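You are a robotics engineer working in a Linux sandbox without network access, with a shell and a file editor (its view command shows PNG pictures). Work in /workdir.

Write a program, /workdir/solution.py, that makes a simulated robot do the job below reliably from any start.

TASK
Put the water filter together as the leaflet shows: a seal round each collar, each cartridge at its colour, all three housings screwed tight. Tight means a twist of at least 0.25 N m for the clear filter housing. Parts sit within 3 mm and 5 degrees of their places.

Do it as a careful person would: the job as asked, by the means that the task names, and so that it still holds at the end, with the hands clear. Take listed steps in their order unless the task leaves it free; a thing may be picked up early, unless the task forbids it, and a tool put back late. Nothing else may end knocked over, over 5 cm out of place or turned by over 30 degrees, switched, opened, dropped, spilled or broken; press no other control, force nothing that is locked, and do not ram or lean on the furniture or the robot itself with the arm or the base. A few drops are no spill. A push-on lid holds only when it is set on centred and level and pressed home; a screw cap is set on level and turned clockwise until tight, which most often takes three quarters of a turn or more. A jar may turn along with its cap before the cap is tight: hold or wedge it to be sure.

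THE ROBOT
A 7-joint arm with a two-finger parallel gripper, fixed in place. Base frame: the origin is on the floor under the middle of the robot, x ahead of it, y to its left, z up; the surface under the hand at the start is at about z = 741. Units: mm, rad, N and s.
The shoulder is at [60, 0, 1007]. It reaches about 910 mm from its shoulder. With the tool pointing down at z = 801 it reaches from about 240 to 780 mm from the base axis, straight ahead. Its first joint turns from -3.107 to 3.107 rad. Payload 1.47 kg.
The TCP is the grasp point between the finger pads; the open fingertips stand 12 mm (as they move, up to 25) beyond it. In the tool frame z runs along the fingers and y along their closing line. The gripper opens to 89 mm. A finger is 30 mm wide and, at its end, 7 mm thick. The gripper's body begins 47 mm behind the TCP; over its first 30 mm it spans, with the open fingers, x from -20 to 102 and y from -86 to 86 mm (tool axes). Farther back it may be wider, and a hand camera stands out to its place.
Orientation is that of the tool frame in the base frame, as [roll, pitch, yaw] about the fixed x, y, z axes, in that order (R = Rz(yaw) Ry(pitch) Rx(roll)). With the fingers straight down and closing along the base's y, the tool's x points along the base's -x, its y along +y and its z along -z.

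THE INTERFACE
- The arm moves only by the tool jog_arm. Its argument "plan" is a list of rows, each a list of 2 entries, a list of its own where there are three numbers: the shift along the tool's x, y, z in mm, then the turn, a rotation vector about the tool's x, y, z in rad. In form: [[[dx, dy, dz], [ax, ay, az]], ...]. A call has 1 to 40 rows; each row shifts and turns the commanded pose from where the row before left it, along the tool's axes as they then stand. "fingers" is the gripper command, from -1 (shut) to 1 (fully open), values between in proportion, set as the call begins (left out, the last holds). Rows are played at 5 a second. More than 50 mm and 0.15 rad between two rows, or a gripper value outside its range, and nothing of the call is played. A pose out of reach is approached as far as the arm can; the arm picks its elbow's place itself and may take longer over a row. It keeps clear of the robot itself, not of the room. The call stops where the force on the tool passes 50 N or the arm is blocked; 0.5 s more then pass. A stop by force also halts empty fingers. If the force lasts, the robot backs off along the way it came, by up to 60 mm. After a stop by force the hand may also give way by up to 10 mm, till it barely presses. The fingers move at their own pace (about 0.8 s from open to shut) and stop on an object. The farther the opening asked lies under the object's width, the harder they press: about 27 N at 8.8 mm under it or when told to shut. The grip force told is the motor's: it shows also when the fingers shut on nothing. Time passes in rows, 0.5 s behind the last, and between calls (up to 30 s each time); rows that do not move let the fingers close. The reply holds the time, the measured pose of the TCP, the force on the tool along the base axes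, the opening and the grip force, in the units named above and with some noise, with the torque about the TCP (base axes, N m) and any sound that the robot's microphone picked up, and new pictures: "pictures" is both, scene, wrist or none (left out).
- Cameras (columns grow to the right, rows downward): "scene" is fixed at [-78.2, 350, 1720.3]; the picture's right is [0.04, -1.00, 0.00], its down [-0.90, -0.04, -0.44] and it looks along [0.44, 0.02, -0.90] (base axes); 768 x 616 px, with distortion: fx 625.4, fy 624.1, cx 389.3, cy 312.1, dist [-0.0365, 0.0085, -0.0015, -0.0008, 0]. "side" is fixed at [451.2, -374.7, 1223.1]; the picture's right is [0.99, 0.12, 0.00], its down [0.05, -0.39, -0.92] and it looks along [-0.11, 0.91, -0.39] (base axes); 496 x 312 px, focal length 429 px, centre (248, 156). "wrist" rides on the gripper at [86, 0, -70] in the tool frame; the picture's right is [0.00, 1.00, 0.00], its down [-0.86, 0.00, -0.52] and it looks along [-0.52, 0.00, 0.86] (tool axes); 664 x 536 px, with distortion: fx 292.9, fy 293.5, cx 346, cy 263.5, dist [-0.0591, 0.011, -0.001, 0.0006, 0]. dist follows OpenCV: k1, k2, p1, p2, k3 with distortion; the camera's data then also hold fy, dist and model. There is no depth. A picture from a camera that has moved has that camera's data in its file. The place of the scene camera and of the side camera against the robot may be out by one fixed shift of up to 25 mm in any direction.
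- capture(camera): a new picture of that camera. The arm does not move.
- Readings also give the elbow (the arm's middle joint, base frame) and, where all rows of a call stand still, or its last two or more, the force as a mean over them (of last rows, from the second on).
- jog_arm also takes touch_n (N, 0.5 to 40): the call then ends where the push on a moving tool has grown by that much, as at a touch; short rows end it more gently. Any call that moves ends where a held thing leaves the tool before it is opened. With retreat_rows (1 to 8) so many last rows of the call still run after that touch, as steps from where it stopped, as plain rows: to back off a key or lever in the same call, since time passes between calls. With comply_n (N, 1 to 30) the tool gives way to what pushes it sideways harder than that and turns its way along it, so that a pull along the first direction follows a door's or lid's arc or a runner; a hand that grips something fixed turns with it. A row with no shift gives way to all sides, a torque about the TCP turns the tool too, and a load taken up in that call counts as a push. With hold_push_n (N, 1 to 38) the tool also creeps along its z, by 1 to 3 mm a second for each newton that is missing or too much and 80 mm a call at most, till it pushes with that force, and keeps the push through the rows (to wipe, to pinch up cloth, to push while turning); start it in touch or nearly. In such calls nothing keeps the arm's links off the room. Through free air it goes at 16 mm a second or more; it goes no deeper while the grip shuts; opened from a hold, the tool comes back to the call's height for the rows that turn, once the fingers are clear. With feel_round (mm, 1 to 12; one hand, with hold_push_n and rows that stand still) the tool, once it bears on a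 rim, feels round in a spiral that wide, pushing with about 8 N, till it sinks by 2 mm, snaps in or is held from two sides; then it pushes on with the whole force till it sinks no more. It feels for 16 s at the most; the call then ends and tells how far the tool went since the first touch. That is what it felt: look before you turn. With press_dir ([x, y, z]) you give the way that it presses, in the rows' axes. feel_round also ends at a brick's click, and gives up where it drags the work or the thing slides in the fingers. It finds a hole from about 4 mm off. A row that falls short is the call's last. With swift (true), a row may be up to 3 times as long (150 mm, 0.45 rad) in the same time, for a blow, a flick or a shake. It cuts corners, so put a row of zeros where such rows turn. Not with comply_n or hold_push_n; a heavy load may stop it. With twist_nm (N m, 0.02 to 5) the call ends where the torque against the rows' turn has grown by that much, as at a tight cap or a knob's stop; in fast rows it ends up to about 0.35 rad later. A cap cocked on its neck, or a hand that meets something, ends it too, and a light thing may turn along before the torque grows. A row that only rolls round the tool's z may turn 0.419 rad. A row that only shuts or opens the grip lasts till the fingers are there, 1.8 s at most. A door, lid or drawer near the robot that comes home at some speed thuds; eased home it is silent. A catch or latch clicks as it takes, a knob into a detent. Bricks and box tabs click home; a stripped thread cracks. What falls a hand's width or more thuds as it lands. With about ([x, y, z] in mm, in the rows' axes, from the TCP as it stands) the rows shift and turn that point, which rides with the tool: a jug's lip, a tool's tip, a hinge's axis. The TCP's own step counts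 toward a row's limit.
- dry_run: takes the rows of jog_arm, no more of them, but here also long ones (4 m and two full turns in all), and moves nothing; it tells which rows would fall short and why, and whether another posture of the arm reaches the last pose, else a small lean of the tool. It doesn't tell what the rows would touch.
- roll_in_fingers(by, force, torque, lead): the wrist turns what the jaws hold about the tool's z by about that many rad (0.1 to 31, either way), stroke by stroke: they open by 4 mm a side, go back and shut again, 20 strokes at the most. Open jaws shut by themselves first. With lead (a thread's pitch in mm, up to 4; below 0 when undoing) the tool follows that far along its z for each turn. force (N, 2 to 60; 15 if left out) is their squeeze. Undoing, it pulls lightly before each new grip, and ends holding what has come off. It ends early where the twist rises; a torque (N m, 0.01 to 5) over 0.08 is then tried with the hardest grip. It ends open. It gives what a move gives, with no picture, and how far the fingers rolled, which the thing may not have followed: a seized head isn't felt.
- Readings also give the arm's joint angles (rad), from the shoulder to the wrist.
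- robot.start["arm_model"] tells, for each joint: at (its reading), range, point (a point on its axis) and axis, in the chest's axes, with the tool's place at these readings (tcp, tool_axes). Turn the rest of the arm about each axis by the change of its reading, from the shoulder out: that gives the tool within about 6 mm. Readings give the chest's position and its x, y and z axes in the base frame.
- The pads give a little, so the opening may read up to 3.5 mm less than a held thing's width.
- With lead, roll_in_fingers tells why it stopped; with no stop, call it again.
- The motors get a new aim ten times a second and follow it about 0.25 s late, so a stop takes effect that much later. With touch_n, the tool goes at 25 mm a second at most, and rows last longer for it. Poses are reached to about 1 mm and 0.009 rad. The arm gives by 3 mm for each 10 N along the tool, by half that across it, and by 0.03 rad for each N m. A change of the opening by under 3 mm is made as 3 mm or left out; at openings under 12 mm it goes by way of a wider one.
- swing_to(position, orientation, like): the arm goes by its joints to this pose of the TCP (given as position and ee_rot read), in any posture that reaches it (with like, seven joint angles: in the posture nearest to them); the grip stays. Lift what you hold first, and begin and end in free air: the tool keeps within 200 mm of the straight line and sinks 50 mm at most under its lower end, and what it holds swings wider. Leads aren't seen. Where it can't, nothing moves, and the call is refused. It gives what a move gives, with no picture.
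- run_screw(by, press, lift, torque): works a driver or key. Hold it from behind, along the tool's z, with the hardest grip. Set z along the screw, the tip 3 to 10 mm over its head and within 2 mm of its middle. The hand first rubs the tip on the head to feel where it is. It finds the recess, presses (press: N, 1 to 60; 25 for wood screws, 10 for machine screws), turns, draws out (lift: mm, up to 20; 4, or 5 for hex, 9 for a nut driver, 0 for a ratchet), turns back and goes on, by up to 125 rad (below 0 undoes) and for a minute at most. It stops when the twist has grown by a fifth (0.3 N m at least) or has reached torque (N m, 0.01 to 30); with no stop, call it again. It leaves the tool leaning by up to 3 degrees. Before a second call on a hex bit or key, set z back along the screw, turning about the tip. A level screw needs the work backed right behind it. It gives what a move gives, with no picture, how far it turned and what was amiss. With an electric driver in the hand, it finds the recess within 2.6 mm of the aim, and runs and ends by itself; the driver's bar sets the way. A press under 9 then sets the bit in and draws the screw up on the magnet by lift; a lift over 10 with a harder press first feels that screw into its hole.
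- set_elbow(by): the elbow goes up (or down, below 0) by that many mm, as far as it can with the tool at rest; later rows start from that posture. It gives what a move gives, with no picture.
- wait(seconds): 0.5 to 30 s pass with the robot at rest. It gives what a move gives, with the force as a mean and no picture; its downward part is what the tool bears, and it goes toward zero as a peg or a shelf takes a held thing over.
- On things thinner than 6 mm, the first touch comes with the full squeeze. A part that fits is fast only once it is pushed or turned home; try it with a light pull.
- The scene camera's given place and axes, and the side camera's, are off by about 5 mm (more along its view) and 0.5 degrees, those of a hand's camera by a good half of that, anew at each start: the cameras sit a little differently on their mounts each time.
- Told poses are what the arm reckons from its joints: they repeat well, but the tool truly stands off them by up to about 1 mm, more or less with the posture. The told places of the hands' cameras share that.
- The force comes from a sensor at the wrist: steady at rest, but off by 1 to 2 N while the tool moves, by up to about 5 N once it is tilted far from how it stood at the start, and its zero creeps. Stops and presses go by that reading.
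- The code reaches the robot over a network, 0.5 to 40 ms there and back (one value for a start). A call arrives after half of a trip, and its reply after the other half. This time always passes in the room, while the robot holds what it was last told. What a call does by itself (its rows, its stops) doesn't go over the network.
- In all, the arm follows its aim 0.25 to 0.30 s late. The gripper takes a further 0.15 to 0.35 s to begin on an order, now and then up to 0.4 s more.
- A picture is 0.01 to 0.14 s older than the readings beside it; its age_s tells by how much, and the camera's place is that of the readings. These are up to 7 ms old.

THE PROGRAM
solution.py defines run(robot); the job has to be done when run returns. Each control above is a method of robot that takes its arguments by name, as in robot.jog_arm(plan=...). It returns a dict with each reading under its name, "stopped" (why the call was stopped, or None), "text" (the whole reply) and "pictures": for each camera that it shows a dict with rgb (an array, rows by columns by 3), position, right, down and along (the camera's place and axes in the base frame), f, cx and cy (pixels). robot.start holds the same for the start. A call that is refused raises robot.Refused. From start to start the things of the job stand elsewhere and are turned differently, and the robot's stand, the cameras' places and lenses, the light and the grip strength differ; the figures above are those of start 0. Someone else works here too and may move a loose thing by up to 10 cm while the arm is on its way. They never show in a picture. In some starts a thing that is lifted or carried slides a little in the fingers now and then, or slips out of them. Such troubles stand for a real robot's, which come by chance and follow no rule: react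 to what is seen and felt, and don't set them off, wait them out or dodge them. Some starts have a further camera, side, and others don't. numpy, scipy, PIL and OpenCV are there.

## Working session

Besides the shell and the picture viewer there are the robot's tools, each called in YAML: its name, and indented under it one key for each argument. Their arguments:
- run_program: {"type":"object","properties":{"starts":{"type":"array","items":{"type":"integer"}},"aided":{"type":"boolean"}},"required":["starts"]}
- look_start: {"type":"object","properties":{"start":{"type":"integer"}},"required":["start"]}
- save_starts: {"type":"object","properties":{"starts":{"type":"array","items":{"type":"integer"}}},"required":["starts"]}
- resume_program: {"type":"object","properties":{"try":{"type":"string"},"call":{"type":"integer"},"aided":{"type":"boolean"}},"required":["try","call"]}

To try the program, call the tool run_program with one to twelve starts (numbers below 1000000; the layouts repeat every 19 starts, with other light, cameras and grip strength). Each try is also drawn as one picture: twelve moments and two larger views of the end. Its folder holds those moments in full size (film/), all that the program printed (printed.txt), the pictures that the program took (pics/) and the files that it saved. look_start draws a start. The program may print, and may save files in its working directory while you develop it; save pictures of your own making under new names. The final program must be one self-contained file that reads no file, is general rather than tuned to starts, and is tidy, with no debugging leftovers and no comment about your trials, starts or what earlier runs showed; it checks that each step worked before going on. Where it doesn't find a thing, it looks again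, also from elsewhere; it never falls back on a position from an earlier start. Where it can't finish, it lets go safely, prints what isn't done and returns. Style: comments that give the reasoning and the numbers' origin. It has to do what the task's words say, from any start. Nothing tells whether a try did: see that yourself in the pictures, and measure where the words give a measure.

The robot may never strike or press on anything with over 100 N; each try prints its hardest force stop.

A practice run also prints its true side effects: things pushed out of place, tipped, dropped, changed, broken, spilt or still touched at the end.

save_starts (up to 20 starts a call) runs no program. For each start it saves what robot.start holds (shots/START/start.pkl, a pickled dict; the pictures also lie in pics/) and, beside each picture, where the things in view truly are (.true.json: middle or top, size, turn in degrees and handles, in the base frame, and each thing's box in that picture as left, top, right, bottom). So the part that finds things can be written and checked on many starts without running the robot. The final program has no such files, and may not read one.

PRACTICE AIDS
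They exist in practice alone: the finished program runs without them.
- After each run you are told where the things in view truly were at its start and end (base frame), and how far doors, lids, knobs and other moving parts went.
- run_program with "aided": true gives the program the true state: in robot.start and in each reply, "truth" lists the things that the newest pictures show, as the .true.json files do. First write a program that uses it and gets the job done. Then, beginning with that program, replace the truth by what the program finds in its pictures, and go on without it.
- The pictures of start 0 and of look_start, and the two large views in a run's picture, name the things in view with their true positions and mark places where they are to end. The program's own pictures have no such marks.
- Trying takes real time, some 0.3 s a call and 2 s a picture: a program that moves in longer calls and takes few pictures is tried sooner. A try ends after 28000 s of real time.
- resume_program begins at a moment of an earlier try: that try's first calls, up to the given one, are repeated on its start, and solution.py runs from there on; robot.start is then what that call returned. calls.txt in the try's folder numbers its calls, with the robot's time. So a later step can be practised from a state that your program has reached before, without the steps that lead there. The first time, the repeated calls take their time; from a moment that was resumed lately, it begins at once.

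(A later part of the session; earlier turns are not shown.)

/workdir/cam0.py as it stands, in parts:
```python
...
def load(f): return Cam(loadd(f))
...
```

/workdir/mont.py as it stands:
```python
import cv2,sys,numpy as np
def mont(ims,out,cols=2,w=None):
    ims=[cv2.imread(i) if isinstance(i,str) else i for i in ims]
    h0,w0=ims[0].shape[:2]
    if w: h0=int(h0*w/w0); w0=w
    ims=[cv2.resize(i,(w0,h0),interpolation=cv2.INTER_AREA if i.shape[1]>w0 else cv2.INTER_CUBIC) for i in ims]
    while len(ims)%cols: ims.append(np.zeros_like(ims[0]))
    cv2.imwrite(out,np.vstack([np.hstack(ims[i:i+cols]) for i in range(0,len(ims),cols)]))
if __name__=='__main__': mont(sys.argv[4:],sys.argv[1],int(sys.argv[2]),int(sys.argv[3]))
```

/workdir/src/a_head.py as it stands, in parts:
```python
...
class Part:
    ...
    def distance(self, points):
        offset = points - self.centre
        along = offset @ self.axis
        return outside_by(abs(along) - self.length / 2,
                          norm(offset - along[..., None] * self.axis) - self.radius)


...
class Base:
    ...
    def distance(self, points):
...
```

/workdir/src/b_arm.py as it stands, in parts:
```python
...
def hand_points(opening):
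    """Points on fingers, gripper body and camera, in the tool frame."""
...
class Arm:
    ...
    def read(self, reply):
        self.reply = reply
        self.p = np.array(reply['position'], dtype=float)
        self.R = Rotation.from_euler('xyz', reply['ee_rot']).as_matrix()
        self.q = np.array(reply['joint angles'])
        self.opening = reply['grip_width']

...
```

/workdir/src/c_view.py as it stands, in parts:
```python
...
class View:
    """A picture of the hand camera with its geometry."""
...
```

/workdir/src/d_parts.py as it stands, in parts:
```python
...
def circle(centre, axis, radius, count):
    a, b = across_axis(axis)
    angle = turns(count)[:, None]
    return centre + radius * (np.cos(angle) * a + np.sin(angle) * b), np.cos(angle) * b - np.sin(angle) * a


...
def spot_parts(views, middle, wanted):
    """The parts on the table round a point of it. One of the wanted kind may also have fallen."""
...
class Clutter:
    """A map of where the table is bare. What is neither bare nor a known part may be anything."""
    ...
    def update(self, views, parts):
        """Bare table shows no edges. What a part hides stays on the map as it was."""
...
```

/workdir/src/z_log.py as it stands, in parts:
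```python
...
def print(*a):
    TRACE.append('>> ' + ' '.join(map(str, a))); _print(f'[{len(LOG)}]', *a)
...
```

View /workdir/v/m157.png

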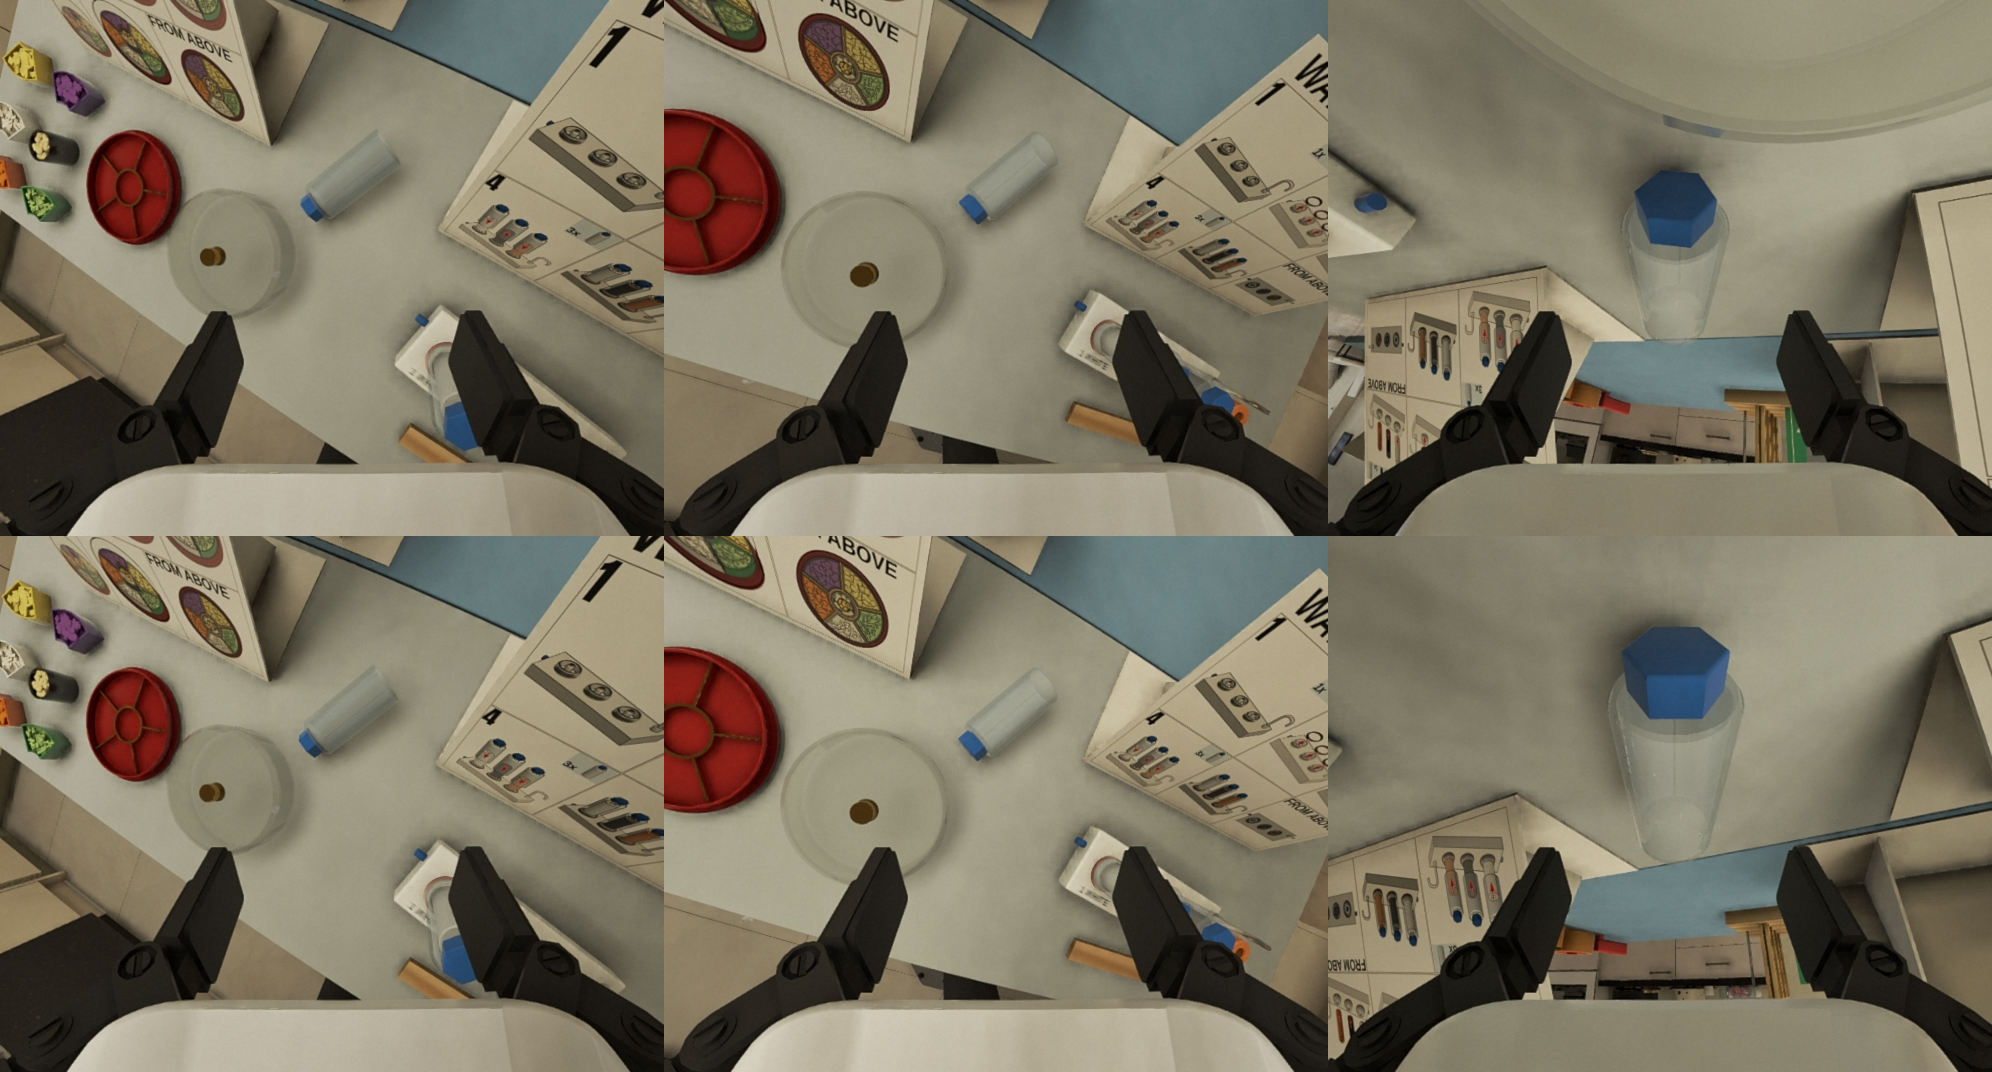

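```bash
cd /workdir; grep -n "class Clutter" -A95 solution.py; sed -n 420,600p solution.py
```

```text
1190:class Clutter:
1191-    """A map of where the table is bare. What is neither bare nor a known part may be anything."""
1192-
1193-    STEP, HALF = 3.0, 750.0
1194-    HEIGHT = 85.0           # taken for all such things: that of a dish with a lid
1195-
1196-    def __init__(self, centre):
1197-        self.grid = plane_grid(centre, self.HALF, self.STEP)
1198-        self.busy = np.ones(self.grid.shape[:2], dtype=bool)
1199-        self.room = np.zeros(self.busy.shape, dtype=np.float32)
1200-
1201-    def update(self, views, parts):
1202-        """Bare table shows no edges. What a part hides stays on the map as it was."""
1203-        seen, edges = np.zeros((2, *self.busy.shape), dtype=bool)
1204-        for view in views:
1205-            hidden = np.zeros_like(view.grey)
1206-            for part in parts:
1207-                if view.shows(part.surface(), -30).any():
1208-                    cv2.fillConvexPoly(hidden, cv2.convexHull(view.project(part.surface()).astype(np.int32)), 1)
1209-            uv = view.project(self.grid)
1210-            shown = view.shows(self.grid) & (sample(cv2.dilate(hidden, np.ones((11, 11))), uv) == 0)
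1211-            colour = cv2.GaussianBlur(sample(view.rgb, uv), (0, 0), 0.8)
1212-            strength = np.hypot(*[edge_strength(2 * step, colour.mean(axis=2)) for step in np.gradient(colour, axis=(0, 1))])
1213-            seen |= shown
1214-            edges |= shown & (strength > 1.1)
1215-        self.busy[seen] = edges[seen]
1216-        self.clear(*parts)
1217-
1218-    def clear(self, *parts):
1219-        """Where a cartridge or housing rests, nothing else can be."""
1220-        for part in parts:
1221-            if part.kind != 'seal' and part.foot[2] < self.grid[0, 0, 2] + part.radius + 5:
1222-                self.busy[part.distance(self.grid + UP * part.radius) < 22] = False
1223-        self.room = cv2.distanceTransform((~self.busy).astype(np.uint8), cv2.DIST_L2, 3) * self.STEP
1224-
1225-    def room_at(self, points):
1226-        return sample(self.room, (points[..., :2] - self.grid[0, 0, :2]) / self.STEP)
1227-
1228-    def distance(self, points):
1229-        """Never under 2 mm: the planner shuns such places, but goes there if it has to."""
1230-        return np.maximum(2, outside_by(self.room_at(points), points[..., 2] - self.grid[0, 0, 2] - self.HEIGHT))
1231-
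1232-
1233-# ---------------------------------------------------------------------------------------------
1234-# The job
1235-# ---------------------------------------------------------------------------------------------
1236-TIGHT = 0.42    # N m at the wrist: the 0.25 asked for, and a margin for the sensor and for friction
1237-# The TCP over a housing's mouth when the fingers have its hexagon, their tips just off its shoulder.
1238-CAP_GRIP = HOUSING_LENGTH - CAP_HEIGHT + finger_reach(CAP_FLATS) + 1
1239-CAP_OPENING = 54.0  # clears the hexagon's corners (39.5 mm) by 7 mm a side
1240-
1241-
1242-class Job:
1243-    def __init__(self, robot):
1244-        self.robot = robot
1245-        self.table = Table(TABLE_GUESS, [])
1246-        self.arm = Arm(robot, self.table)
1247-        self.mount = np.zeros(6)
1248-        self.white = np.ones(3)
1249-        self.base = self.leaflet = self.clutter = None
1250-        self.doubted = None     # the base's pose, if this step has already stopped once to check it
1251-        self.views = []         # the last two pictures of the table
1252-        self.loose = []         # parts seen lying about
1253-        self.fitted = {}        # (collar, kind): the part seen there
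1254-        self.tight = set()      # collars whose housing was felt to be tight
1255-        self.tried = []         # where the parts were that the hand has gone for
1256-        self.bad_grasps = []    # poses that did not work, so that the next try is another
1257-        self.vain_searches = 0  # how many searches of the whole table in a row found nothing
1258-
1259-    def things(self, *without):
1260-        known = [self.table, self.base, self.leaflet, self.clutter, *self.loose, *self.fitted.values()]
1261-        return [thing for thing in known if thing is not None and thing not in without]
1262-
1263-    # Looking ----------------------------------------------------------------------------------
1264-    def picture(self):
1265-        self.arm.settle()       # a picture is up to 0.14 s older than the pose that is told with it
1266-        picture = self.robot.capture(camera='wrist')['pictures']['wrist']
1267-        return View(picture, self.mount, self.white, self.base, holding=self.arm.held is not None)
1268-
1269-    def view_of(self, target, distance, aside=0.0, spin=0.0, floor=200.0):
1270-        """Picture a point from about straight above, or from `aside` rad to the left of that.
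1271-
1272-        With no spin, the picture's top is away from the robot. The TCP stays `floor` over the table.
1273-        """
1274-        arm = self.arm
1275-        if arm.opening < FULL_OPENING - 3:
1276-            arm.set_opening(FULL_OPENING)
1277-        out = arm.outward(target)
1278-        lean, turn, farther = combinations(np.radians(np.arange(-50, 41, 10)), np.radians([0, -25, 25, -50, 50]),
1279-                                           [0, 50, 100, 160])
1280-        # The middle of the picture's free part lies 15 degrees off the tool's z, seen from the
1281-        # camera's place in the tool frame.
1282-        sight = np.array([-np.sin(np.radians(15)), 0, np.cos(np.radians(15))])
1283-        R = (rotation(np.cross(out, UP), lean) @ rotation(out, -aside)
1284-             @ pointing_down(bearing(out) + spin + turn) @ shortest_turn(sight, UP))
1285-        p = target - R @ np.array([85.0, 0.0, -70.0]) - (distance + farther)[:, None] * (R @ sight)
            # Poses are reached to about 1 mm and 0.01 rad; far more means that a row fell short.
            short = norm(self.p - self.aim[0]) > 7 or norm(rotvec(self.R.T @ self.aim[1])) > 0.05
            if stopped or short:
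                self.aim = self.pose
            self.check_hold()
            if stopped:
                return True
            if short:
                raise Trouble('the arm fell short of its aim')
        return False

    def move(self, p, R=None, step=20.0):
        """A straight move through free air."""
        if self.play(line(self.aim, (p, self.aim[1] if R is None else R), step)):
            raise Trouble(f'the arm was stopped: {self.reply["stopped"]}')

    def feel(self, p, R=None, force=4.0, step=4.0):
        """A slow straight move that ends at a touch. Returns whether it touched."""
        return self.play(line(self.aim, (p, self.aim[1] if R is None else R), step), touch_n=force)

    def back_off(self, way):
        """Draw the fingers back along themselves, but not so far that the elbow goes straight."""
        poses = line(self.aim, (self.aim[0] - way * self.aim[1][:, 2], self.aim[1]), step=5)
        while poses and ((postures := self.kinematics.follow(self.q, poses)) is None or postures[-1, 3] < 0.45):
            poses.pop()
        self.play(poses, touch_n=10)

    def trim(self, point, target):
        """Bring a point of the tool frame onto a target, as nearly as the servos allow."""
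        for _ in range(3):
            error = target - (self.p + self.R @ point)
            if norm(level(error)) < 0.5 and abs(error[2]) < 2:
                break
            self.move(self.aim[0] + error * (1.0 if norm(error) > 2 else 0.7))

    def set_opening(self, opening):
        self.jog([STILL] * 2, fingers=float(np.clip(2 * opening / FULL_OPENING - 1, -1, 1)))

    def take(self, part, width, tolerance):
        """Shut the fingers on a part and check by the opening that it is between them."""
        self.set_opening(0)
        if abs(self.opening - width) > tolerance:
            raise Trouble(f'the fingers shut to {self.opening} mm on the {part.name}, not to {width} mm')
        self.held, self.least_width = part.seen_from(*self.pose), width - tolerance

    def release(self, opening):
        self.held = None
        self.set_opening(opening)

    # Planning ---------------------------------------------------------------------------------
    def gaps(self, p, R, q, opening, things, held=None):
        """Least distance from hand, wrist and held part to each thing: poses by things."""
        local = hand_points(opening)
        if held:
            local = np.vstack([local, held.surface()])
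        joints = self.kinematics.forward(q)[2]
        # Flange, wrist and forearm are taken as balls of 60 mm radius.
        balls = np.stack([joints[:, 6], joints[:, 6] - 90 * R[:, :, 2], joints[:, 5],
                          0.7 * joints[:, 5] + 0.3 * joints[:, 3]], axis=1)
        points = p[:, None] + local @ R.transpose(0, 2, 1)
        return np.column_stack([np.minimum(thing.distance(points).min(axis=1),
                                           thing.distance(balls).min(axis=1) - 60) for thing in things])

    def rank(self, stations, cost, opening, things):
        """Order the ways of doing something, best first, leaving out those that can't be done.

        Each station is a pair of arrays, positions and tool axes, with one entry for each way.
        """
        cost = np.array(cost, dtype=float)
        for p, R in stations:
            ways = np.flatnonzero(np.isfinite(cost))
            if len(ways):
                q, awkward = self.kinematics.solve(p[ways], R[ways])
                gaps = self.gaps(p[ways], R[ways], q, opening, things)
                crowded = np.where(gaps.min(axis=1) > 0.5, 4 * np.exp(-np.maximum(gaps, 0) / 10).sum(axis=1), np.inf)
                # The less the wrist has to turn, the shorter the time for which a load is in the air.
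                detour = 0.5 * abs(q[:, 6] - self.q[6]) if self.held else 0
                cost[ways] += (awkward + detour) / len(stations) + crowded
        return [way for way in np.argsort(cost) if np.isfinite(cost[way])]

    def climb(self, pose, height, radius):
        """Poses from this one up to a height: straight up at first, then drawn in to a radius from the shoulder."""
        p, R = pose
        inward = -self.outward(p) * max(0, norm(level(p - self.kinematics.shoulder)) - radius)
        count = int(1 + (height - p[2] + 2 * norm(inward)) / 25)
        return [(p + (height - p[2]) * share * UP + inward * share ** 3, R) for share in np.linspace(0, 1, count + 1)]

    def routes(self, goal, rises):
        """Paths to a pose that go so far over the higher of their ends (-inf: the direct one)."""
        kinematics, tried = self.kinematics, set()
        # A load is carried gently, and a nearly straight elbow has to turn far for a small step.
        step = 10 if self.q[3] < 0.55 else 22 if self.held else 40
        for rise, radius in product(rises, [np.inf, 620, 520, 420]):
            up, down = (self.climb(end, max(end[0][2], max(self.aim[0][2], goal[0][2]) + rise), radius)
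                        for end in (self.aim, goal))
            if (*up[-1][0], *down[-1][0]) in tried:
                continue
            tried.add((*up[-1][0], *down[-1][0]))
            postures = kinematics.follow(self.q, up)
            last, awkward = kinematics.solve(down[-1][0][None], down[-1][1][None])
            if postures is None or np.isinf(awkward[0]):
                continue
            # The tool turns as it does when the joints go evenly from one posture to the other.
            # That way round, the last joint never has to pass its end stop.
            first, shift = postures[-1], down[-1][0] - up[-1][0]
            count = int(max(2, norm(shift) / step, abs(last - first).max() / 0.1))
            shares = np.arange(1, count)[:, None] / count
            tools = kinematics.forward(first + shares * (last - first))[1]
            path = [self.aim]
            for pose in [*up, *zip(up[-1][0] + shares * shift, tools), *down[::-1]]:
                if not (np.allclose(pose[0], path[-1][0]) and np.allclose(pose[1], path[-1][1])):
                    path += line(path[-1], pose, 48, 0.14)
            yield path

    def travel(self, goal, things, then, rises, margin, overhang):
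        """Go to a pose by a clear path from which the poses in `then` can be reached as well.

        A load goes at most `overhang` beyond the table. Returns False, without having moved, if there is no such path.
        """
        onward = [goal]
        for pose in then:
            onward += line(onward[-1], pose)
        for path in self.routes(goal, rises):
            p, R = (np.array(column) for column in zip(*path))
            if self.held:
                beyond = self.table.overhang(p + R @ self.held.centre)
                if beyond.max() > max(0, beyond[0], beyond[-1]) + overhang:
                    continue
            postures = self.kinematics.follow(self.q, path + onward)
            if postures is None:
                continue
            gaps = self.gaps(p, R, postures[:len(path)], self.opening, things, self.held)
            # Near its ends, the path may come about as close to a thing as those ends are.
            near = [0.7 * gaps[end] - 1 + 0.15 * norm(level(p - p[end]))[:, None] for end in (0, -1)]
            if np.all(gaps > np.minimum(margin, np.minimum(*near) + np.minimum(gaps[0], 0))):
                if self.play(path[1:]):
                    raise Trouble(f'the arm was stopped: {self.reply["stopped"]}')
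                # Rows are relative, so small errors add up; in free air the reading puts that right.
                self.aim = part_way(self.aim, self.pose, 0.5)
                return True
        return False

    def go_best(self, stations, cost, opening, things, passed=()):
        """Travel to the first station of the best way, and return that way's number (None: no way).

        The things in `passed` are kept clear of on the journey only: the hand is to work on them.
        """
        ways = self.rank(stations, cost, opening, things)
        rises = [-np.inf, 0, 50, 100, 150, 220, 300, -70, -140]
        demands = [(rises, margin, np.inf) for margin in (25, 8)]
        if self.held:   # it may slip, so it is kept low and over the table where that can be done
            demands = [(rises[:2], 25, 15), (rises[:2], 15, 15), (rises, 25, 15), (rises, 8, 15), *demands]
        # The best few ways are much alike, so a spread of the others is tried as well.
        for demand, way in product(demands, ways[:6] + ways[6::1 + len(ways) // 12]):
            poses = [(p[way], R[way]) for p, R in stations]
            if self.travel(poses[0], [*things, *passed], poses[1:], *demand):
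                return way
        return None

    def raise_elbow(self):
        """Jogging lets the elbow wander sideways; swing it back up. The tool must be in free air."""
        q, awkward = self.kinematics.solve(self.aim[0][None], self.aim[1][None])
        if abs(self.q[2]) < 0.65 or np.isinf(awkward[0]):
            return
        try:
            self.read(self.robot.swing_to(position=self.aim[0].tolist(), like=q[0].tolist(),
                                          orientation=Rotation.from_matrix(self.aim[1]).as_euler('xyz').tolist()))
        except self.robot.Refused:
            return
        self.aim = self.pose


# ---------------------------------------------------------------------------------------------
# Pictures
# ---------------------------------------------------------------------------------------------
def sample(image, uv):
    """The image's values at any array of pixel positions."""
    flat = uv.reshape(-1, 2).astype(np.float32)
    rows = np.resize(flat, (len(flat) // 1000 + 1, 1000, 2))    # remap wants a picture-like map
    values = cv2.remap(image, rows, None, cv2.INTER_LINEAR, borderMode=cv2.BORDER_REPLICATE)
    return values.reshape(-1, *image.shape[2:])[:len(flat)].reshape(*uv.shape[:-1], *image.shape[2:])
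```

```bash
cd /workdir; cat dev.py; cat mkres.py; cat src/z_log.py; grep -n "class View" -A95 solution.py
```

```text
import pickle,glob,cv2,numpy as np,os,sys,time
np.set_printoptions(precision=2,suppress=True,linewidth=200)
for f in sorted(glob.glob('/workdir/src/[a-e]_*.py')): exec(compile(open(f).read(),f,'exec'))
from mont import mont
def log(run):
    L=pickle.load(open(f'/workdir/runs/{run}/log.pkl','rb'))
    if L[-1]['base']: L[0]['white']=white_of([view(L,0),view(L,1)],Base(*L[-1]['base']))
    return L
def view(L,n,mount=None):
    e=L[n];p=dict(e['pic']);p['rgb']=cv2.imdecode(p['rgb'],1)
    v=View(p,L[-1]['mount'] if mount is None else mount,L[0].get('white',np.ones(3)));v.base=L[-1]['base'] and Base(*(e['base'] or L[-1]['base']));v.truth=e['truth'];v.e=e;v.n=n;return v
def bgr(v):
    im=np.ascontiguousarray(cv2.imdecode(v.e['pic']['rgb'],1)[...,::-1]);cv2.putText(im,str(v.n),(5,22),0,.8,(0,255,255),2);return im
if __name__=='__main__':
    ims=[]
    for a in sys.argv[3:]:
        if 'start' in a: L=log(a)
        else: ims.append(bgr(view(L,int(a))))
    mont(ims,'v/a.png',int(sys.argv[1]),int(sys.argv[2]))
import zlib
_s=open('/workdir/src/z_log.py').read();exec(_s[_s.index('def thaw'):_s.index('STATES = []')])
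class Moved(Exception): pass
class Fake:
    class Refused(Exception): pass
    def __init__(s,arm): s.arm=arm;s.t=0;s.cmd=arm.aim;s.width=None
    def jog_arm(s,plan,fingers=None,**o):
        a=s.arm;p,R=s.cmd;poses=[]
        for d,r in plan: p=p+R@d;R=R@rotation(np.array(r,float));poses.append((p,R))
        q=a.kinematics.follow(a.q,poses)
        if q is None: raise Trouble('FAKE: cannot follow')
        s.cmd=(p,R);s.t+=len(plan)*.2+.5
        w=a.opening if fingers is None else (fingers+1)*44.5 if fingers>-1 else s.width
        return {'position':p,'ee_rot':Rotation.from_matrix(R).as_euler('xyz'),'joint angles':q[-1],'grip_width':w,'stopped':None,'time':s.t}
def states(run): return pickle.load(open(f'/workdir/runs/{run}/states.pkl','rb'))
def job(run,n):
    j=thaw(pickle.loads(zlib.decompress(states(run)[n][2])));j.robot=j.arm.robot=Fake(j.arm);return j
def draw_map(j,extra=()):
    c=j.clutter;im=np.where(c.busy[...,None],np.uint8([60,60,60]),np.uint8([220,220,220]))
    for t in j.things(j.table,j.clutter): im[t.distance(c.grid+25*UP)<0]=(200,100,0)
    im=cv2.resize(im,None,fx=2,fy=2,interpolation=0);px=lambda p:tuple(np.int32((p[:2]-c.grid[0,0,:2])/1.5))
    cv2.polylines(im,[cv2.convexHull(np.array([px(p) for p in j.on_table]))],True,(0,160,0))
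    for r in (330,660): cv2.circle(im,px(j.arm.kinematics.shoulder),int(r/1.5),(0,0,255))
    for p in extra: cv2.circle(im,px(p),3,(255,0,255),-1)
    cv2.circle(im,px(j.arm.p),6,(0,200,255),2)
    return np.ascontiguousarray(im[150:850,150:850][::-1])
import sys,pickle,base64,os
os.system('bash /workdir/build.sh')
run,st,code=sys.argv[1:4]
if st.startswith('p'):
    e=pickle.load(open(f'runs/{run}/log.pkl','rb'))[int(st[1:])];e={k:e[k] for k in ('mount','base','leaflet','loose','fitted')}
    init=f'''e = pickle.loads(base64.b64decode({base64.b64encode(pickle.dumps(e))!r}))
    j = Job(robot); j.mount = e['mount']; j.base = Base(*e['base']); j.table = Table(j.base.centre[2]); j.leaflet = Leaflet(**e['leaflet'])
    j.clutter = Clutter(j.base.centre); j.loose = [Part(**p) for p in e['loose']]; j.fitted = {{k: j.base.seated(*k) for k in e['fitted']}}
    j.on_table = [p.centre for p in j.loose]'''
else:
    s=pickle.load(open(f'runs/{run}/states.pkl','rb'))[int(st)];print(s[:2]);os.system(f'grep " {s[1]} s" runs/{run}/calls.txt')
    init=f'''j = thaw(pickle.loads(zlib.decompress(base64.b64decode({base64.b64encode(s[2])!r}))))
    j.robot = j.arm.robot = robot; j.arm.read(robot.start if 'position' in robot.start else robot.wait(seconds=0.5)); JOB.append(j)'''
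open('solution.py','a').write(f'''
import base64
def _run(robot):
    {init}
    arm = j.arm
'''+''.join('    '+l+'\n' for l in code.split('\n')))


# ======== development overlay: logging ========
import zlib, pickle, sys, time, traceback
np.set_printoptions(precision=1, suppress=True, linewidth=200)
LOG = []
_pic = Job.picture
def _picture(self):
    self.arm.settle(); rep = self.robot.capture(camera='wrist')
    v = View(rep['pictures']['wrist'], self.mount, self.white, self.base, holding=self.arm.held is not None); v.truth = rep.get('truth'); v.n = len(LOG)
    f = sys._getframe(1); names = []
    while f: names.append(f.f_code.co_name); f = f.f_back
    pic = dict(rep['pictures']['wrist']); pic['rgb'] = cv2.imencode('.png', pic['rgb'])[1]
    h = self.arm.held
    LOG.append(dict(pic=pic, truth=v.truth, by=names[:6], pose=self.arm.pose, opening=self.arm.opening, t=self.arm.reply['time'], mount=self.mount,
                    base=self.base and (self.base.centre, self.base.angle), held=h and (h.kind, h.centre, h.axis), fitted=list(self.fitted),
                    leaflet=self.leaflet and dict(self.leaflet.__dict__), loose=[dict(p.__dict__) for p in self.loose]))
    TRACE.append(f'PIC {v.n} {names[:4]}')
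    return v
Job.picture = _picture
TRACE = []
_jog = Arm.jog
def _jog2(self, rows, **o):
    s = _jog(self, rows, **o); r = self.reply
    f = sys._getframe(1); names = []
    while f and len(names) < 5: names.append(f.f_code.co_name); f = f.f_back
    TRACE.append(f"{r['time']} {'<'.join(names)} n{len(rows)} {o} p{self.p} e{self.p-self.aim[0]} F{r['ft_force']} T{r['torque'][2]} w{r['grip_width']} q{self.q} {r.get('sound') or ''} {(s or '')[:90]}")
    if r.get('sound'): print('SOUND', r['time'], r['sound'])
    return s
Arm.jog = _jog2
_print = print
def print(*a):
    TRACE.append('>> ' + ' '.join(map(str, a))); _print(f'[{len(LOG)}]', *a)
_ti = Trouble.__init__
def _tinit(self, *a): _ti(self, *a); TRACE.append(f'!! {a}'); snap(a)
Trouble.__init__ = _tinit
_sih = spot_in_hand
def spot_in_hand(view, part, p, R):
    g = _sih(view, part, p, R)
    t = view.truth and min(view.truth, key=lambda t: norm(t['centre'] - part.centre))
    m = f"hand {part.kind} seen {g.centre - part.centre} tilt {np.degrees(g.tilt):.0f} true {t and (t['centre'] - part.centre, t['tilt'])}"
    print(m) if norm(g.centre - part.centre) > 2.5 or (t and norm(t['centre'] - part.centre) > 4) else TRACE.append(m)
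    return g
_ins = Job.inspect
def _inspect(self, collar, kind):
    p = _ins(self, collar, kind)
    TRACE.append(f"inspect {collar} {kind} {p and (p.centre - self.base.seated(collar, kind).centre, round(np.degrees(p.tilt)), round(p.score, 2))}")
    return p
Job.inspect = _inspect
_tg = Job.tighten
TQ = []
def _tighten(self):
    r = _tg(self); TQ.append(self.arm.reply['torque'][2]); return r
Job.tighten = _tighten
def freeze(o):
    if isinstance(o, View): return None
    if isinstance(o, (Part, Base, Leaflet, Table, Clutter, Kinematics, Arm, Job)):
        return {'__c': type(o).__name__, **{k: freeze(v) for k, v in o.__dict__.items() if k not in ('robot', 'reply', 'grid', 'room')}}
    if isinstance(o, dict): return {k: freeze(v) for k, v in o.items()}
    if isinstance(o, list): return [freeze(v) for v in o]
    if isinstance(o, (set, np.ndarray)): return o.copy()
    return o
def thaw(o):
    if isinstance(o, dict):
        d = {k: thaw(v) for k, v in o.items() if k != '__c'}
        if '__c' not in o: return d
        x = object.__new__(globals()[o['__c']]); x.__dict__.update(d)
        if o['__c'] == 'Job' and x.clutter:
            x.table.__dict__.setdefault('known', getattr(x, 'on_table', [])); x.arm.table = x.table; x.arm.kinematics.low[0], x.arm.kinematics.high[0] = -3.1, 3.1
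            x.clutter.grid = plane_grid(x.c0, Clutter.HALF, Clutter.STEP); x.clutter.update([], [])
        return x
    if isinstance(o, list): return [thaw(v) for v in o]
    return o
STATES = []
JOB = []
_ji = Job.__init__
def _jinit(self, robot): _ji(self, robot); JOB.append(self)
Job.__init__ = _jinit
def snap(why):
    if JOB and len(STATES) < 60:
        j = JOB[-1]
        if j.clutter: j.c0 = (j.clutter.grid[0, 0] + j.clutter.grid[-1, -1]) / 2
        STATES.append((why, j.arm.reply['time'], zlib.compress(pickle.dumps(freeze(j))))); TRACE.append(f'STATE {len(STATES) - 1}')
_cp = Job.attempt
def _complete(self, *a): snap(a[:2]); return _cp(self, *a)
Job.attempt = _complete
def work(j, until, n=9):
    while n and until in j.open_steps(): j.attempt(*j.open_steps()[0]); n -= 1
_run = run
def run(robot):
    t = time.process_time()
    try: _run(robot)
    except Exception: print(traceback.format_exc()[-400:])
    pickle.dump(LOG, open('log.pkl', 'wb')); pickle.dump(STATES, open('states.pkl', 'wb')); open('trace.txt', 'w').write('\n'.join(TRACE))
    print('twists', TQ)
609:class View:
610-    """A picture of the hand camera with its geometry."""
611-
612-    def __init__(self, picture, mount, white, base=None, holding=False):
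613-        self.rgb = cv2.GaussianBlur((picture['rgb'] / white).astype(np.float32), (0, 0), 0.6)
614-        red, green, blue = np.moveaxis(self.rgb, 2, 0)
615-        self.grey = self.rgb.mean(axis=2)
616-        self.bright = np.percentile(self.grey[:len(self.grey) // 2], 80)    # about that of the table
617-        # These three hardly change with the light. The added grey keeps the grain of dark places down.
618-        self.shade = np.log(self.grey + 10)
619-        self.blueness = (blue - red) / (self.grey + 30)
620-        self.redness = (red - 2 * green + blue) / (self.grey + 30)     # about nil for wood
621-        # The light and the dark side of each edge, faint ones counting as much as strong ones.
622-        self.relief = np.clip(self.shade - cv2.GaussianBlur(self.shade, (0, 0), 8), -0.06, 0.06)
623-        self.told_p = np.array(picture['position'], dtype=float)
624-        self.told_R = np.column_stack([picture['right'], picture['down'], picture['along']])
625-        self.focal = np.array([picture['f'], picture.get('fy', picture['f'])])
626-        self.middle = np.array([picture['cx'], picture['cy']])
627-        self.dist = np.array(picture.get('dist', np.zeros(5)), dtype=float)
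628-        # The open fingers reach up to 0.16 focal lengths under the picture's centre, the gripper's
629-        # body to 0.66. A held part is seen between the fingers.
630-        self.last_row = self.middle[1] + (0.66 if holding else 0.16) * self.focal[1]
631-        self.base = base
632-        self.set_mount(mount)
633-
634-    def set_mount(self, mount):
635-        """Correct the told place by how the camera truly sits: shift and turn in its own axes."""
636-        self.p = self.told_p + self.told_R @ mount[:3]
637-        self.R = self.told_R @ rotation(mount[3:])
638-
639-    def project(self, points):
640-        local = (points - self.p) @ self.R
641-        depth = np.maximum(local[..., 2], 1.0)
642-        x, y = local[..., 0] / depth, local[..., 1] / depth
643-        k1, k2, p1, p2, k3 = self.dist
644-        r2 = np.minimum(x * x + y * y, 4.0)
645-        radial = 1 + r2 * (k1 + r2 * (k2 + r2 * k3))
646-        return np.stack([x * radial + 2 * p1 * x * y + p2 * (r2 + 2 * x * x),
647-                         y * radial + 2 * p2 * x * y + p1 * (r2 + 2 * y * y)], axis=-1) * self.focal + self.middle
648-
649-    def rays(self, uv):
650-        flat = cv2.undistortPoints(((uv - self.middle) / self.focal).reshape(-1, 1, 2), np.eye(3), self.dist)
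651-        return unit(np.column_stack([flat[:, 0], np.ones(len(flat))]) @ self.R.T).reshape(*uv.shape[:-1], 3)
652-
653-    def shows(self, points, border=4):
654-        """Whether points lie in the part of the picture that the hand leaves free."""
655-        u, v = np.moveaxis(self.project(points), -1, 0)
656-        return (u > border) & (u < self.grey.shape[1] - border) & (v > border) & (v < self.last_row - border)
657-
658-
659-# ---------------------------------------------------------------------------------------------
660-# Finding the filter base, and calibrating the camera on it
661-# ---------------------------------------------------------------------------------------------
662-def ring_kernel(step, *bands):
663-    """A filter made of rings (inner radius, outer radius, weight), each averaged over its area."""
664-    half = np.ceil(max(outer for _, outer, _ in bands) / step) * step
665-    radius = norm(plane_grid(np.zeros(3), half, step))
666-    masks = [((radius >= inner) & (radius < outer), weight) for inner, outer, weight in bands]
667-    return sum(mask * weight / mask.sum() for mask, weight in masks)
668-
669-
670-def peaks(response, least, count, apart):
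671-    """The highest local maxima of a map that are over `least`, as index pairs."""
672-    tops = (response > least) & (response >= cv2.dilate(response, np.ones((2 * apart + 1,) * 2)))
673-    return sorted(map(tuple, np.argwhere(tops)), key=lambda peak: -response[peak])[:count]
674-
675-
676-def filtered(views, channel, grid, kernel):
677-    """A filter's response on a level plane: the least of the views, so only what is at that height counts."""
678-    return np.min([cv2.filter2D(sample(getattr(view, channel), view.project(grid)), -1, kernel) * view.shows(grid)
679-                   for view in views], axis=0)
680-
681-
682-def seen_at(views, channel, points):
683-    """The median of a channel over some points."""
684-    return np.median(np.concatenate([sample(getattr(view, channel), view.project(points)) for view in views]), axis=0)
685-
686-
687-def spot_base(views, middle):
688-    """The filter base by its three collars: grey wells in a white deck, evenly spaced on a line."""
689-    grid = plane_grid(middle + UP * (DECK + COLLAR_TOP) / 2, 400, 2)
690-    response = filtered(views, 'shade', grid, ring_kernel(2, (9, 19, -1), (27, 36, 1)))
691-    wells = [(grid[peak], response[peak]) for peak in peaks(response, 0.12, 30, 8)]
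692-    rows = [(min(a[1], b[1], c[1]), Base(level(b[0]) + UP * middle[2], bearing(c[0] - a[0])))
693-            for a, b, c in product(wells, repeat=3)
694-            if abs(norm(c[0] - a[0]) - 2 * COLLAR_PITCH) < 12 and norm(a[0] + c[0] - 2 * b[0]) < 10]
695-
696-    def deck_shade(base, stretch):
697-        x, y = combinations(stretch, [-40, -25, -10, 42])
698-        return seen_at(views, 'shade', base.centre + np.column_stack([x, y, np.full_like(x, DECK)]) @ base.axes.T)
699-
700-    if not rows:
701-        raise Trouble('the filter base is not in view')
702-    # Each row is there both ways round. Only at the tap's end does the deck go on beyond 140 mm.
703-    return max(rows, key=lambda row: row[0] + 2 * deck_shade(row[1], [-120, -42, 42, 120])
704-               + deck_shade(row[1], [146, 151, 156]))[1]
```

```bash
cd /workdir; cat > t49.py <<'E'
from dev import *
import json
def V(n):
    d=json.load(open(f'runs/062_start157/pics/{n}_wrist.json'));d['rgb']=cv2.imread(f'runs/062_start157/pics/{n}_wrist.png')[...,::-1]
    return View(d,np.zeros(6),np.array([1.08,1,.85]))
print(open('runs/062_start157/pics/465_wrist.json').read())
vs=[V(465),V(468)]
c=Clutter(np.array([380,414,745.]))
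parts=spot_parts(vs,np.array([231,743,745.]),'housing');print(parts)
c.update(vs,parts)
im=np.where(c.busy[...,None],np.uint8([60,60,60]),np.uint8([220,220,220]))
im=cv2.resize(im,None,fx=3,fy=3,interpolation=0);px=lambda p:tuple(np.int32((p[:2]-c.grid[0,0,:2])))
for n,col in ((471,(0,0,255)),(492,(0,160,0))):
    v=V(n);Rc=np.array([[0,1,0],[-.86,0,-.52],[-.52,0,.86]]).T;R=v.R@np.linalg.inv(Rc);p=v.p-R@[86,0,-70]
    print(n,'cam',v.p-[0,0,745],'tcp',p-[0,0,745],'z',R[:,2])
    for back in (0,25,50,75):
        P=p+back*R[:,2]+hand_points(74)@R.T;print(back,'gap',c.distance(P).min(),'camera lowest',P[-18:,2].min()-745)
    for q in P: cv2.circle(im,px(q),2,col,-1)
cv2.imwrite('v/a.png',im[700:1250,250:800][::-1])
E
python3 t49.py
```

```text
{"position": [300.5, 655.6, 1169.0], "right": [0.959, -0.1831, -0.2161], "down": [-0.1652, -0.9814, 0.0985], "along": [-0.2301, -0.0588, -0.9714], "f": 292.9, "cx": 346.0, "cy": 263.5, "fy": 293.5, "dist": [-0.0591, 0.011, -0.001, 0.0006, 0], "model": "radial", "age_s": 0.026}Traceback (most recent call last):
  File "/workdir/t49.py", line 9, in <module>
    parts=spot_parts(vs,np.array([231,743,745.]),'housing');print(parts)
  File "/workdir/src/d_parts.py", line 315, in spot_parts
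    consider(propose_seals(views, grid, step), least=0.55)
    ~~~~~~~~^^^^^^^^^^^^^^^^^^^^^^^^^^^^^^^^^^^^^^^^^^^^^^
  File "/workdir/src/d_parts.py", line 304, in consider
    for part in sorted((fit_resting(views, part) for part in proposals), key=lambda part: -part.score):
                ~~~~~~^^^^^^^^^^^^^^^^^^^^^^^^^^^^^^^^^^^^^^^^^^^^^^^^^^^^^^^^^^^^^^^^^^^^^^^^^^^^^^^^
  File "/workdir/src/d_parts.py", line 304, in <genexpr>
    for part in sorted((fit_resting(views, part) for part in proposals), key=lambda part: -part.score):
                        ~~~~~~~~~~~^^^^^^^^^^^^^
  File "/workdir/src/d_parts.py", line 171, in fit_resting
    return fit_ring(views, part, windows)
  File "/workdir/src/d_parts.py", line 160, in fit_ring
    seal = free_fit(seal)
  File "/workdir/src/d_parts.py", line 158, in free_fit
    return fit(views, guess, np.diag([15, 15, 5]), 0.15 * np.array(across_axis(guess.axis)), windows=windows)
  File "/workdir/src/d_parts.py", line 116, in fit
    points, normals, miss, clearness = nearest_edges(view, part, window)
                                       ~~~~~~~~~~~~~^^^^^^^^^^^^^^^^^^^^
  File "/workdir/src/d_parts.py", line 81, in nearest_edges
    points, directions = outline(view, part)
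                         ~~~~~~~^^^^^^^^^^^^
  File "/workdir/src/d_parts.py", line 44, in outline
    hidden = np.any([behind_disc(points, eye, view.base.collar(index, COLLAR_TOP), UP, COLLAR_RADIUS + 1.5)
                                              ^^^^^^^^^^^^^^^^
AttributeError: 'NoneType' object has no attribute 'collar'
```

View /workdir/v/a.png

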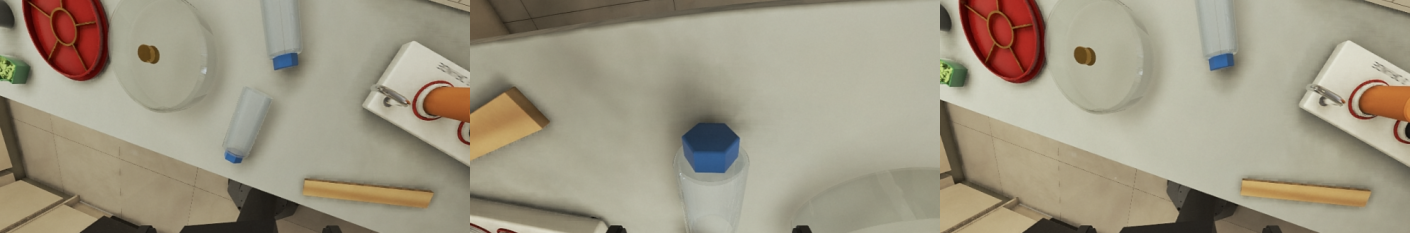

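```bash
cd /workdir; sed -i 's/np.array(\[1.08,1,.85\]))/np.array([1.08,1,.85]),Base(np.array([380,414,745.]),np.radians(-48)))/' t49.py; python3 t49.py
```

```text
{"position": [300.5, 655.6, 1169.0], "right": [0.959, -0.1831, -0.2161], "down": [-0.1652, -0.9814, 0.0985], "along": [-0.2301, -0.0588, -0.9714], "f": 292.9, "cx": 346.0, "cy": 263.5, "fy": 293.5, "dist": [-0.0591, 0.011, -0.001, 0.0006, 0], "model": "radial", "age_s": 0.026}
[Part(kind='housing', centre=array([231.22, 743.83, 774.  ]), axis=array([-0.91, -0.42,  0.  ]), corner=np.float64(1.1324733764931976), score=np.float64(0.6817857142857143))]
471 cam [ 79.2 687.5 130.4] tcp [177.8  729.06 103.51] z [ 0.43  0.06 -0.89]
0 gap 17.867041353851285 camera lowest 109.91534059405944
25 gap 10.683437407291416 camera lowest 87.57920198019804
50 gap 2.0 camera lowest 65.24306336633663
75 gap 2.0 camera lowest 42.906924752475334
492 cam [120.9 690.3 130.6] tcp [217.88 735.69 103.98] z [ 0.38  0.18 -0.9 ]
0 gap 6.802026748657227 camera lowest 112.97980594059402
25 gap 2.0 camera lowest 90.46841980198019
50 gap 2.0 camera lowest 67.95703366336625
75 gap 2.0 camera lowest 45.44564752475242
```

View /workdir/v/a.png

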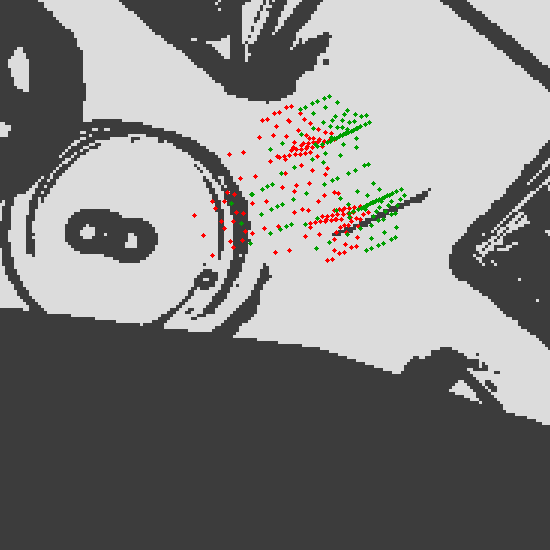

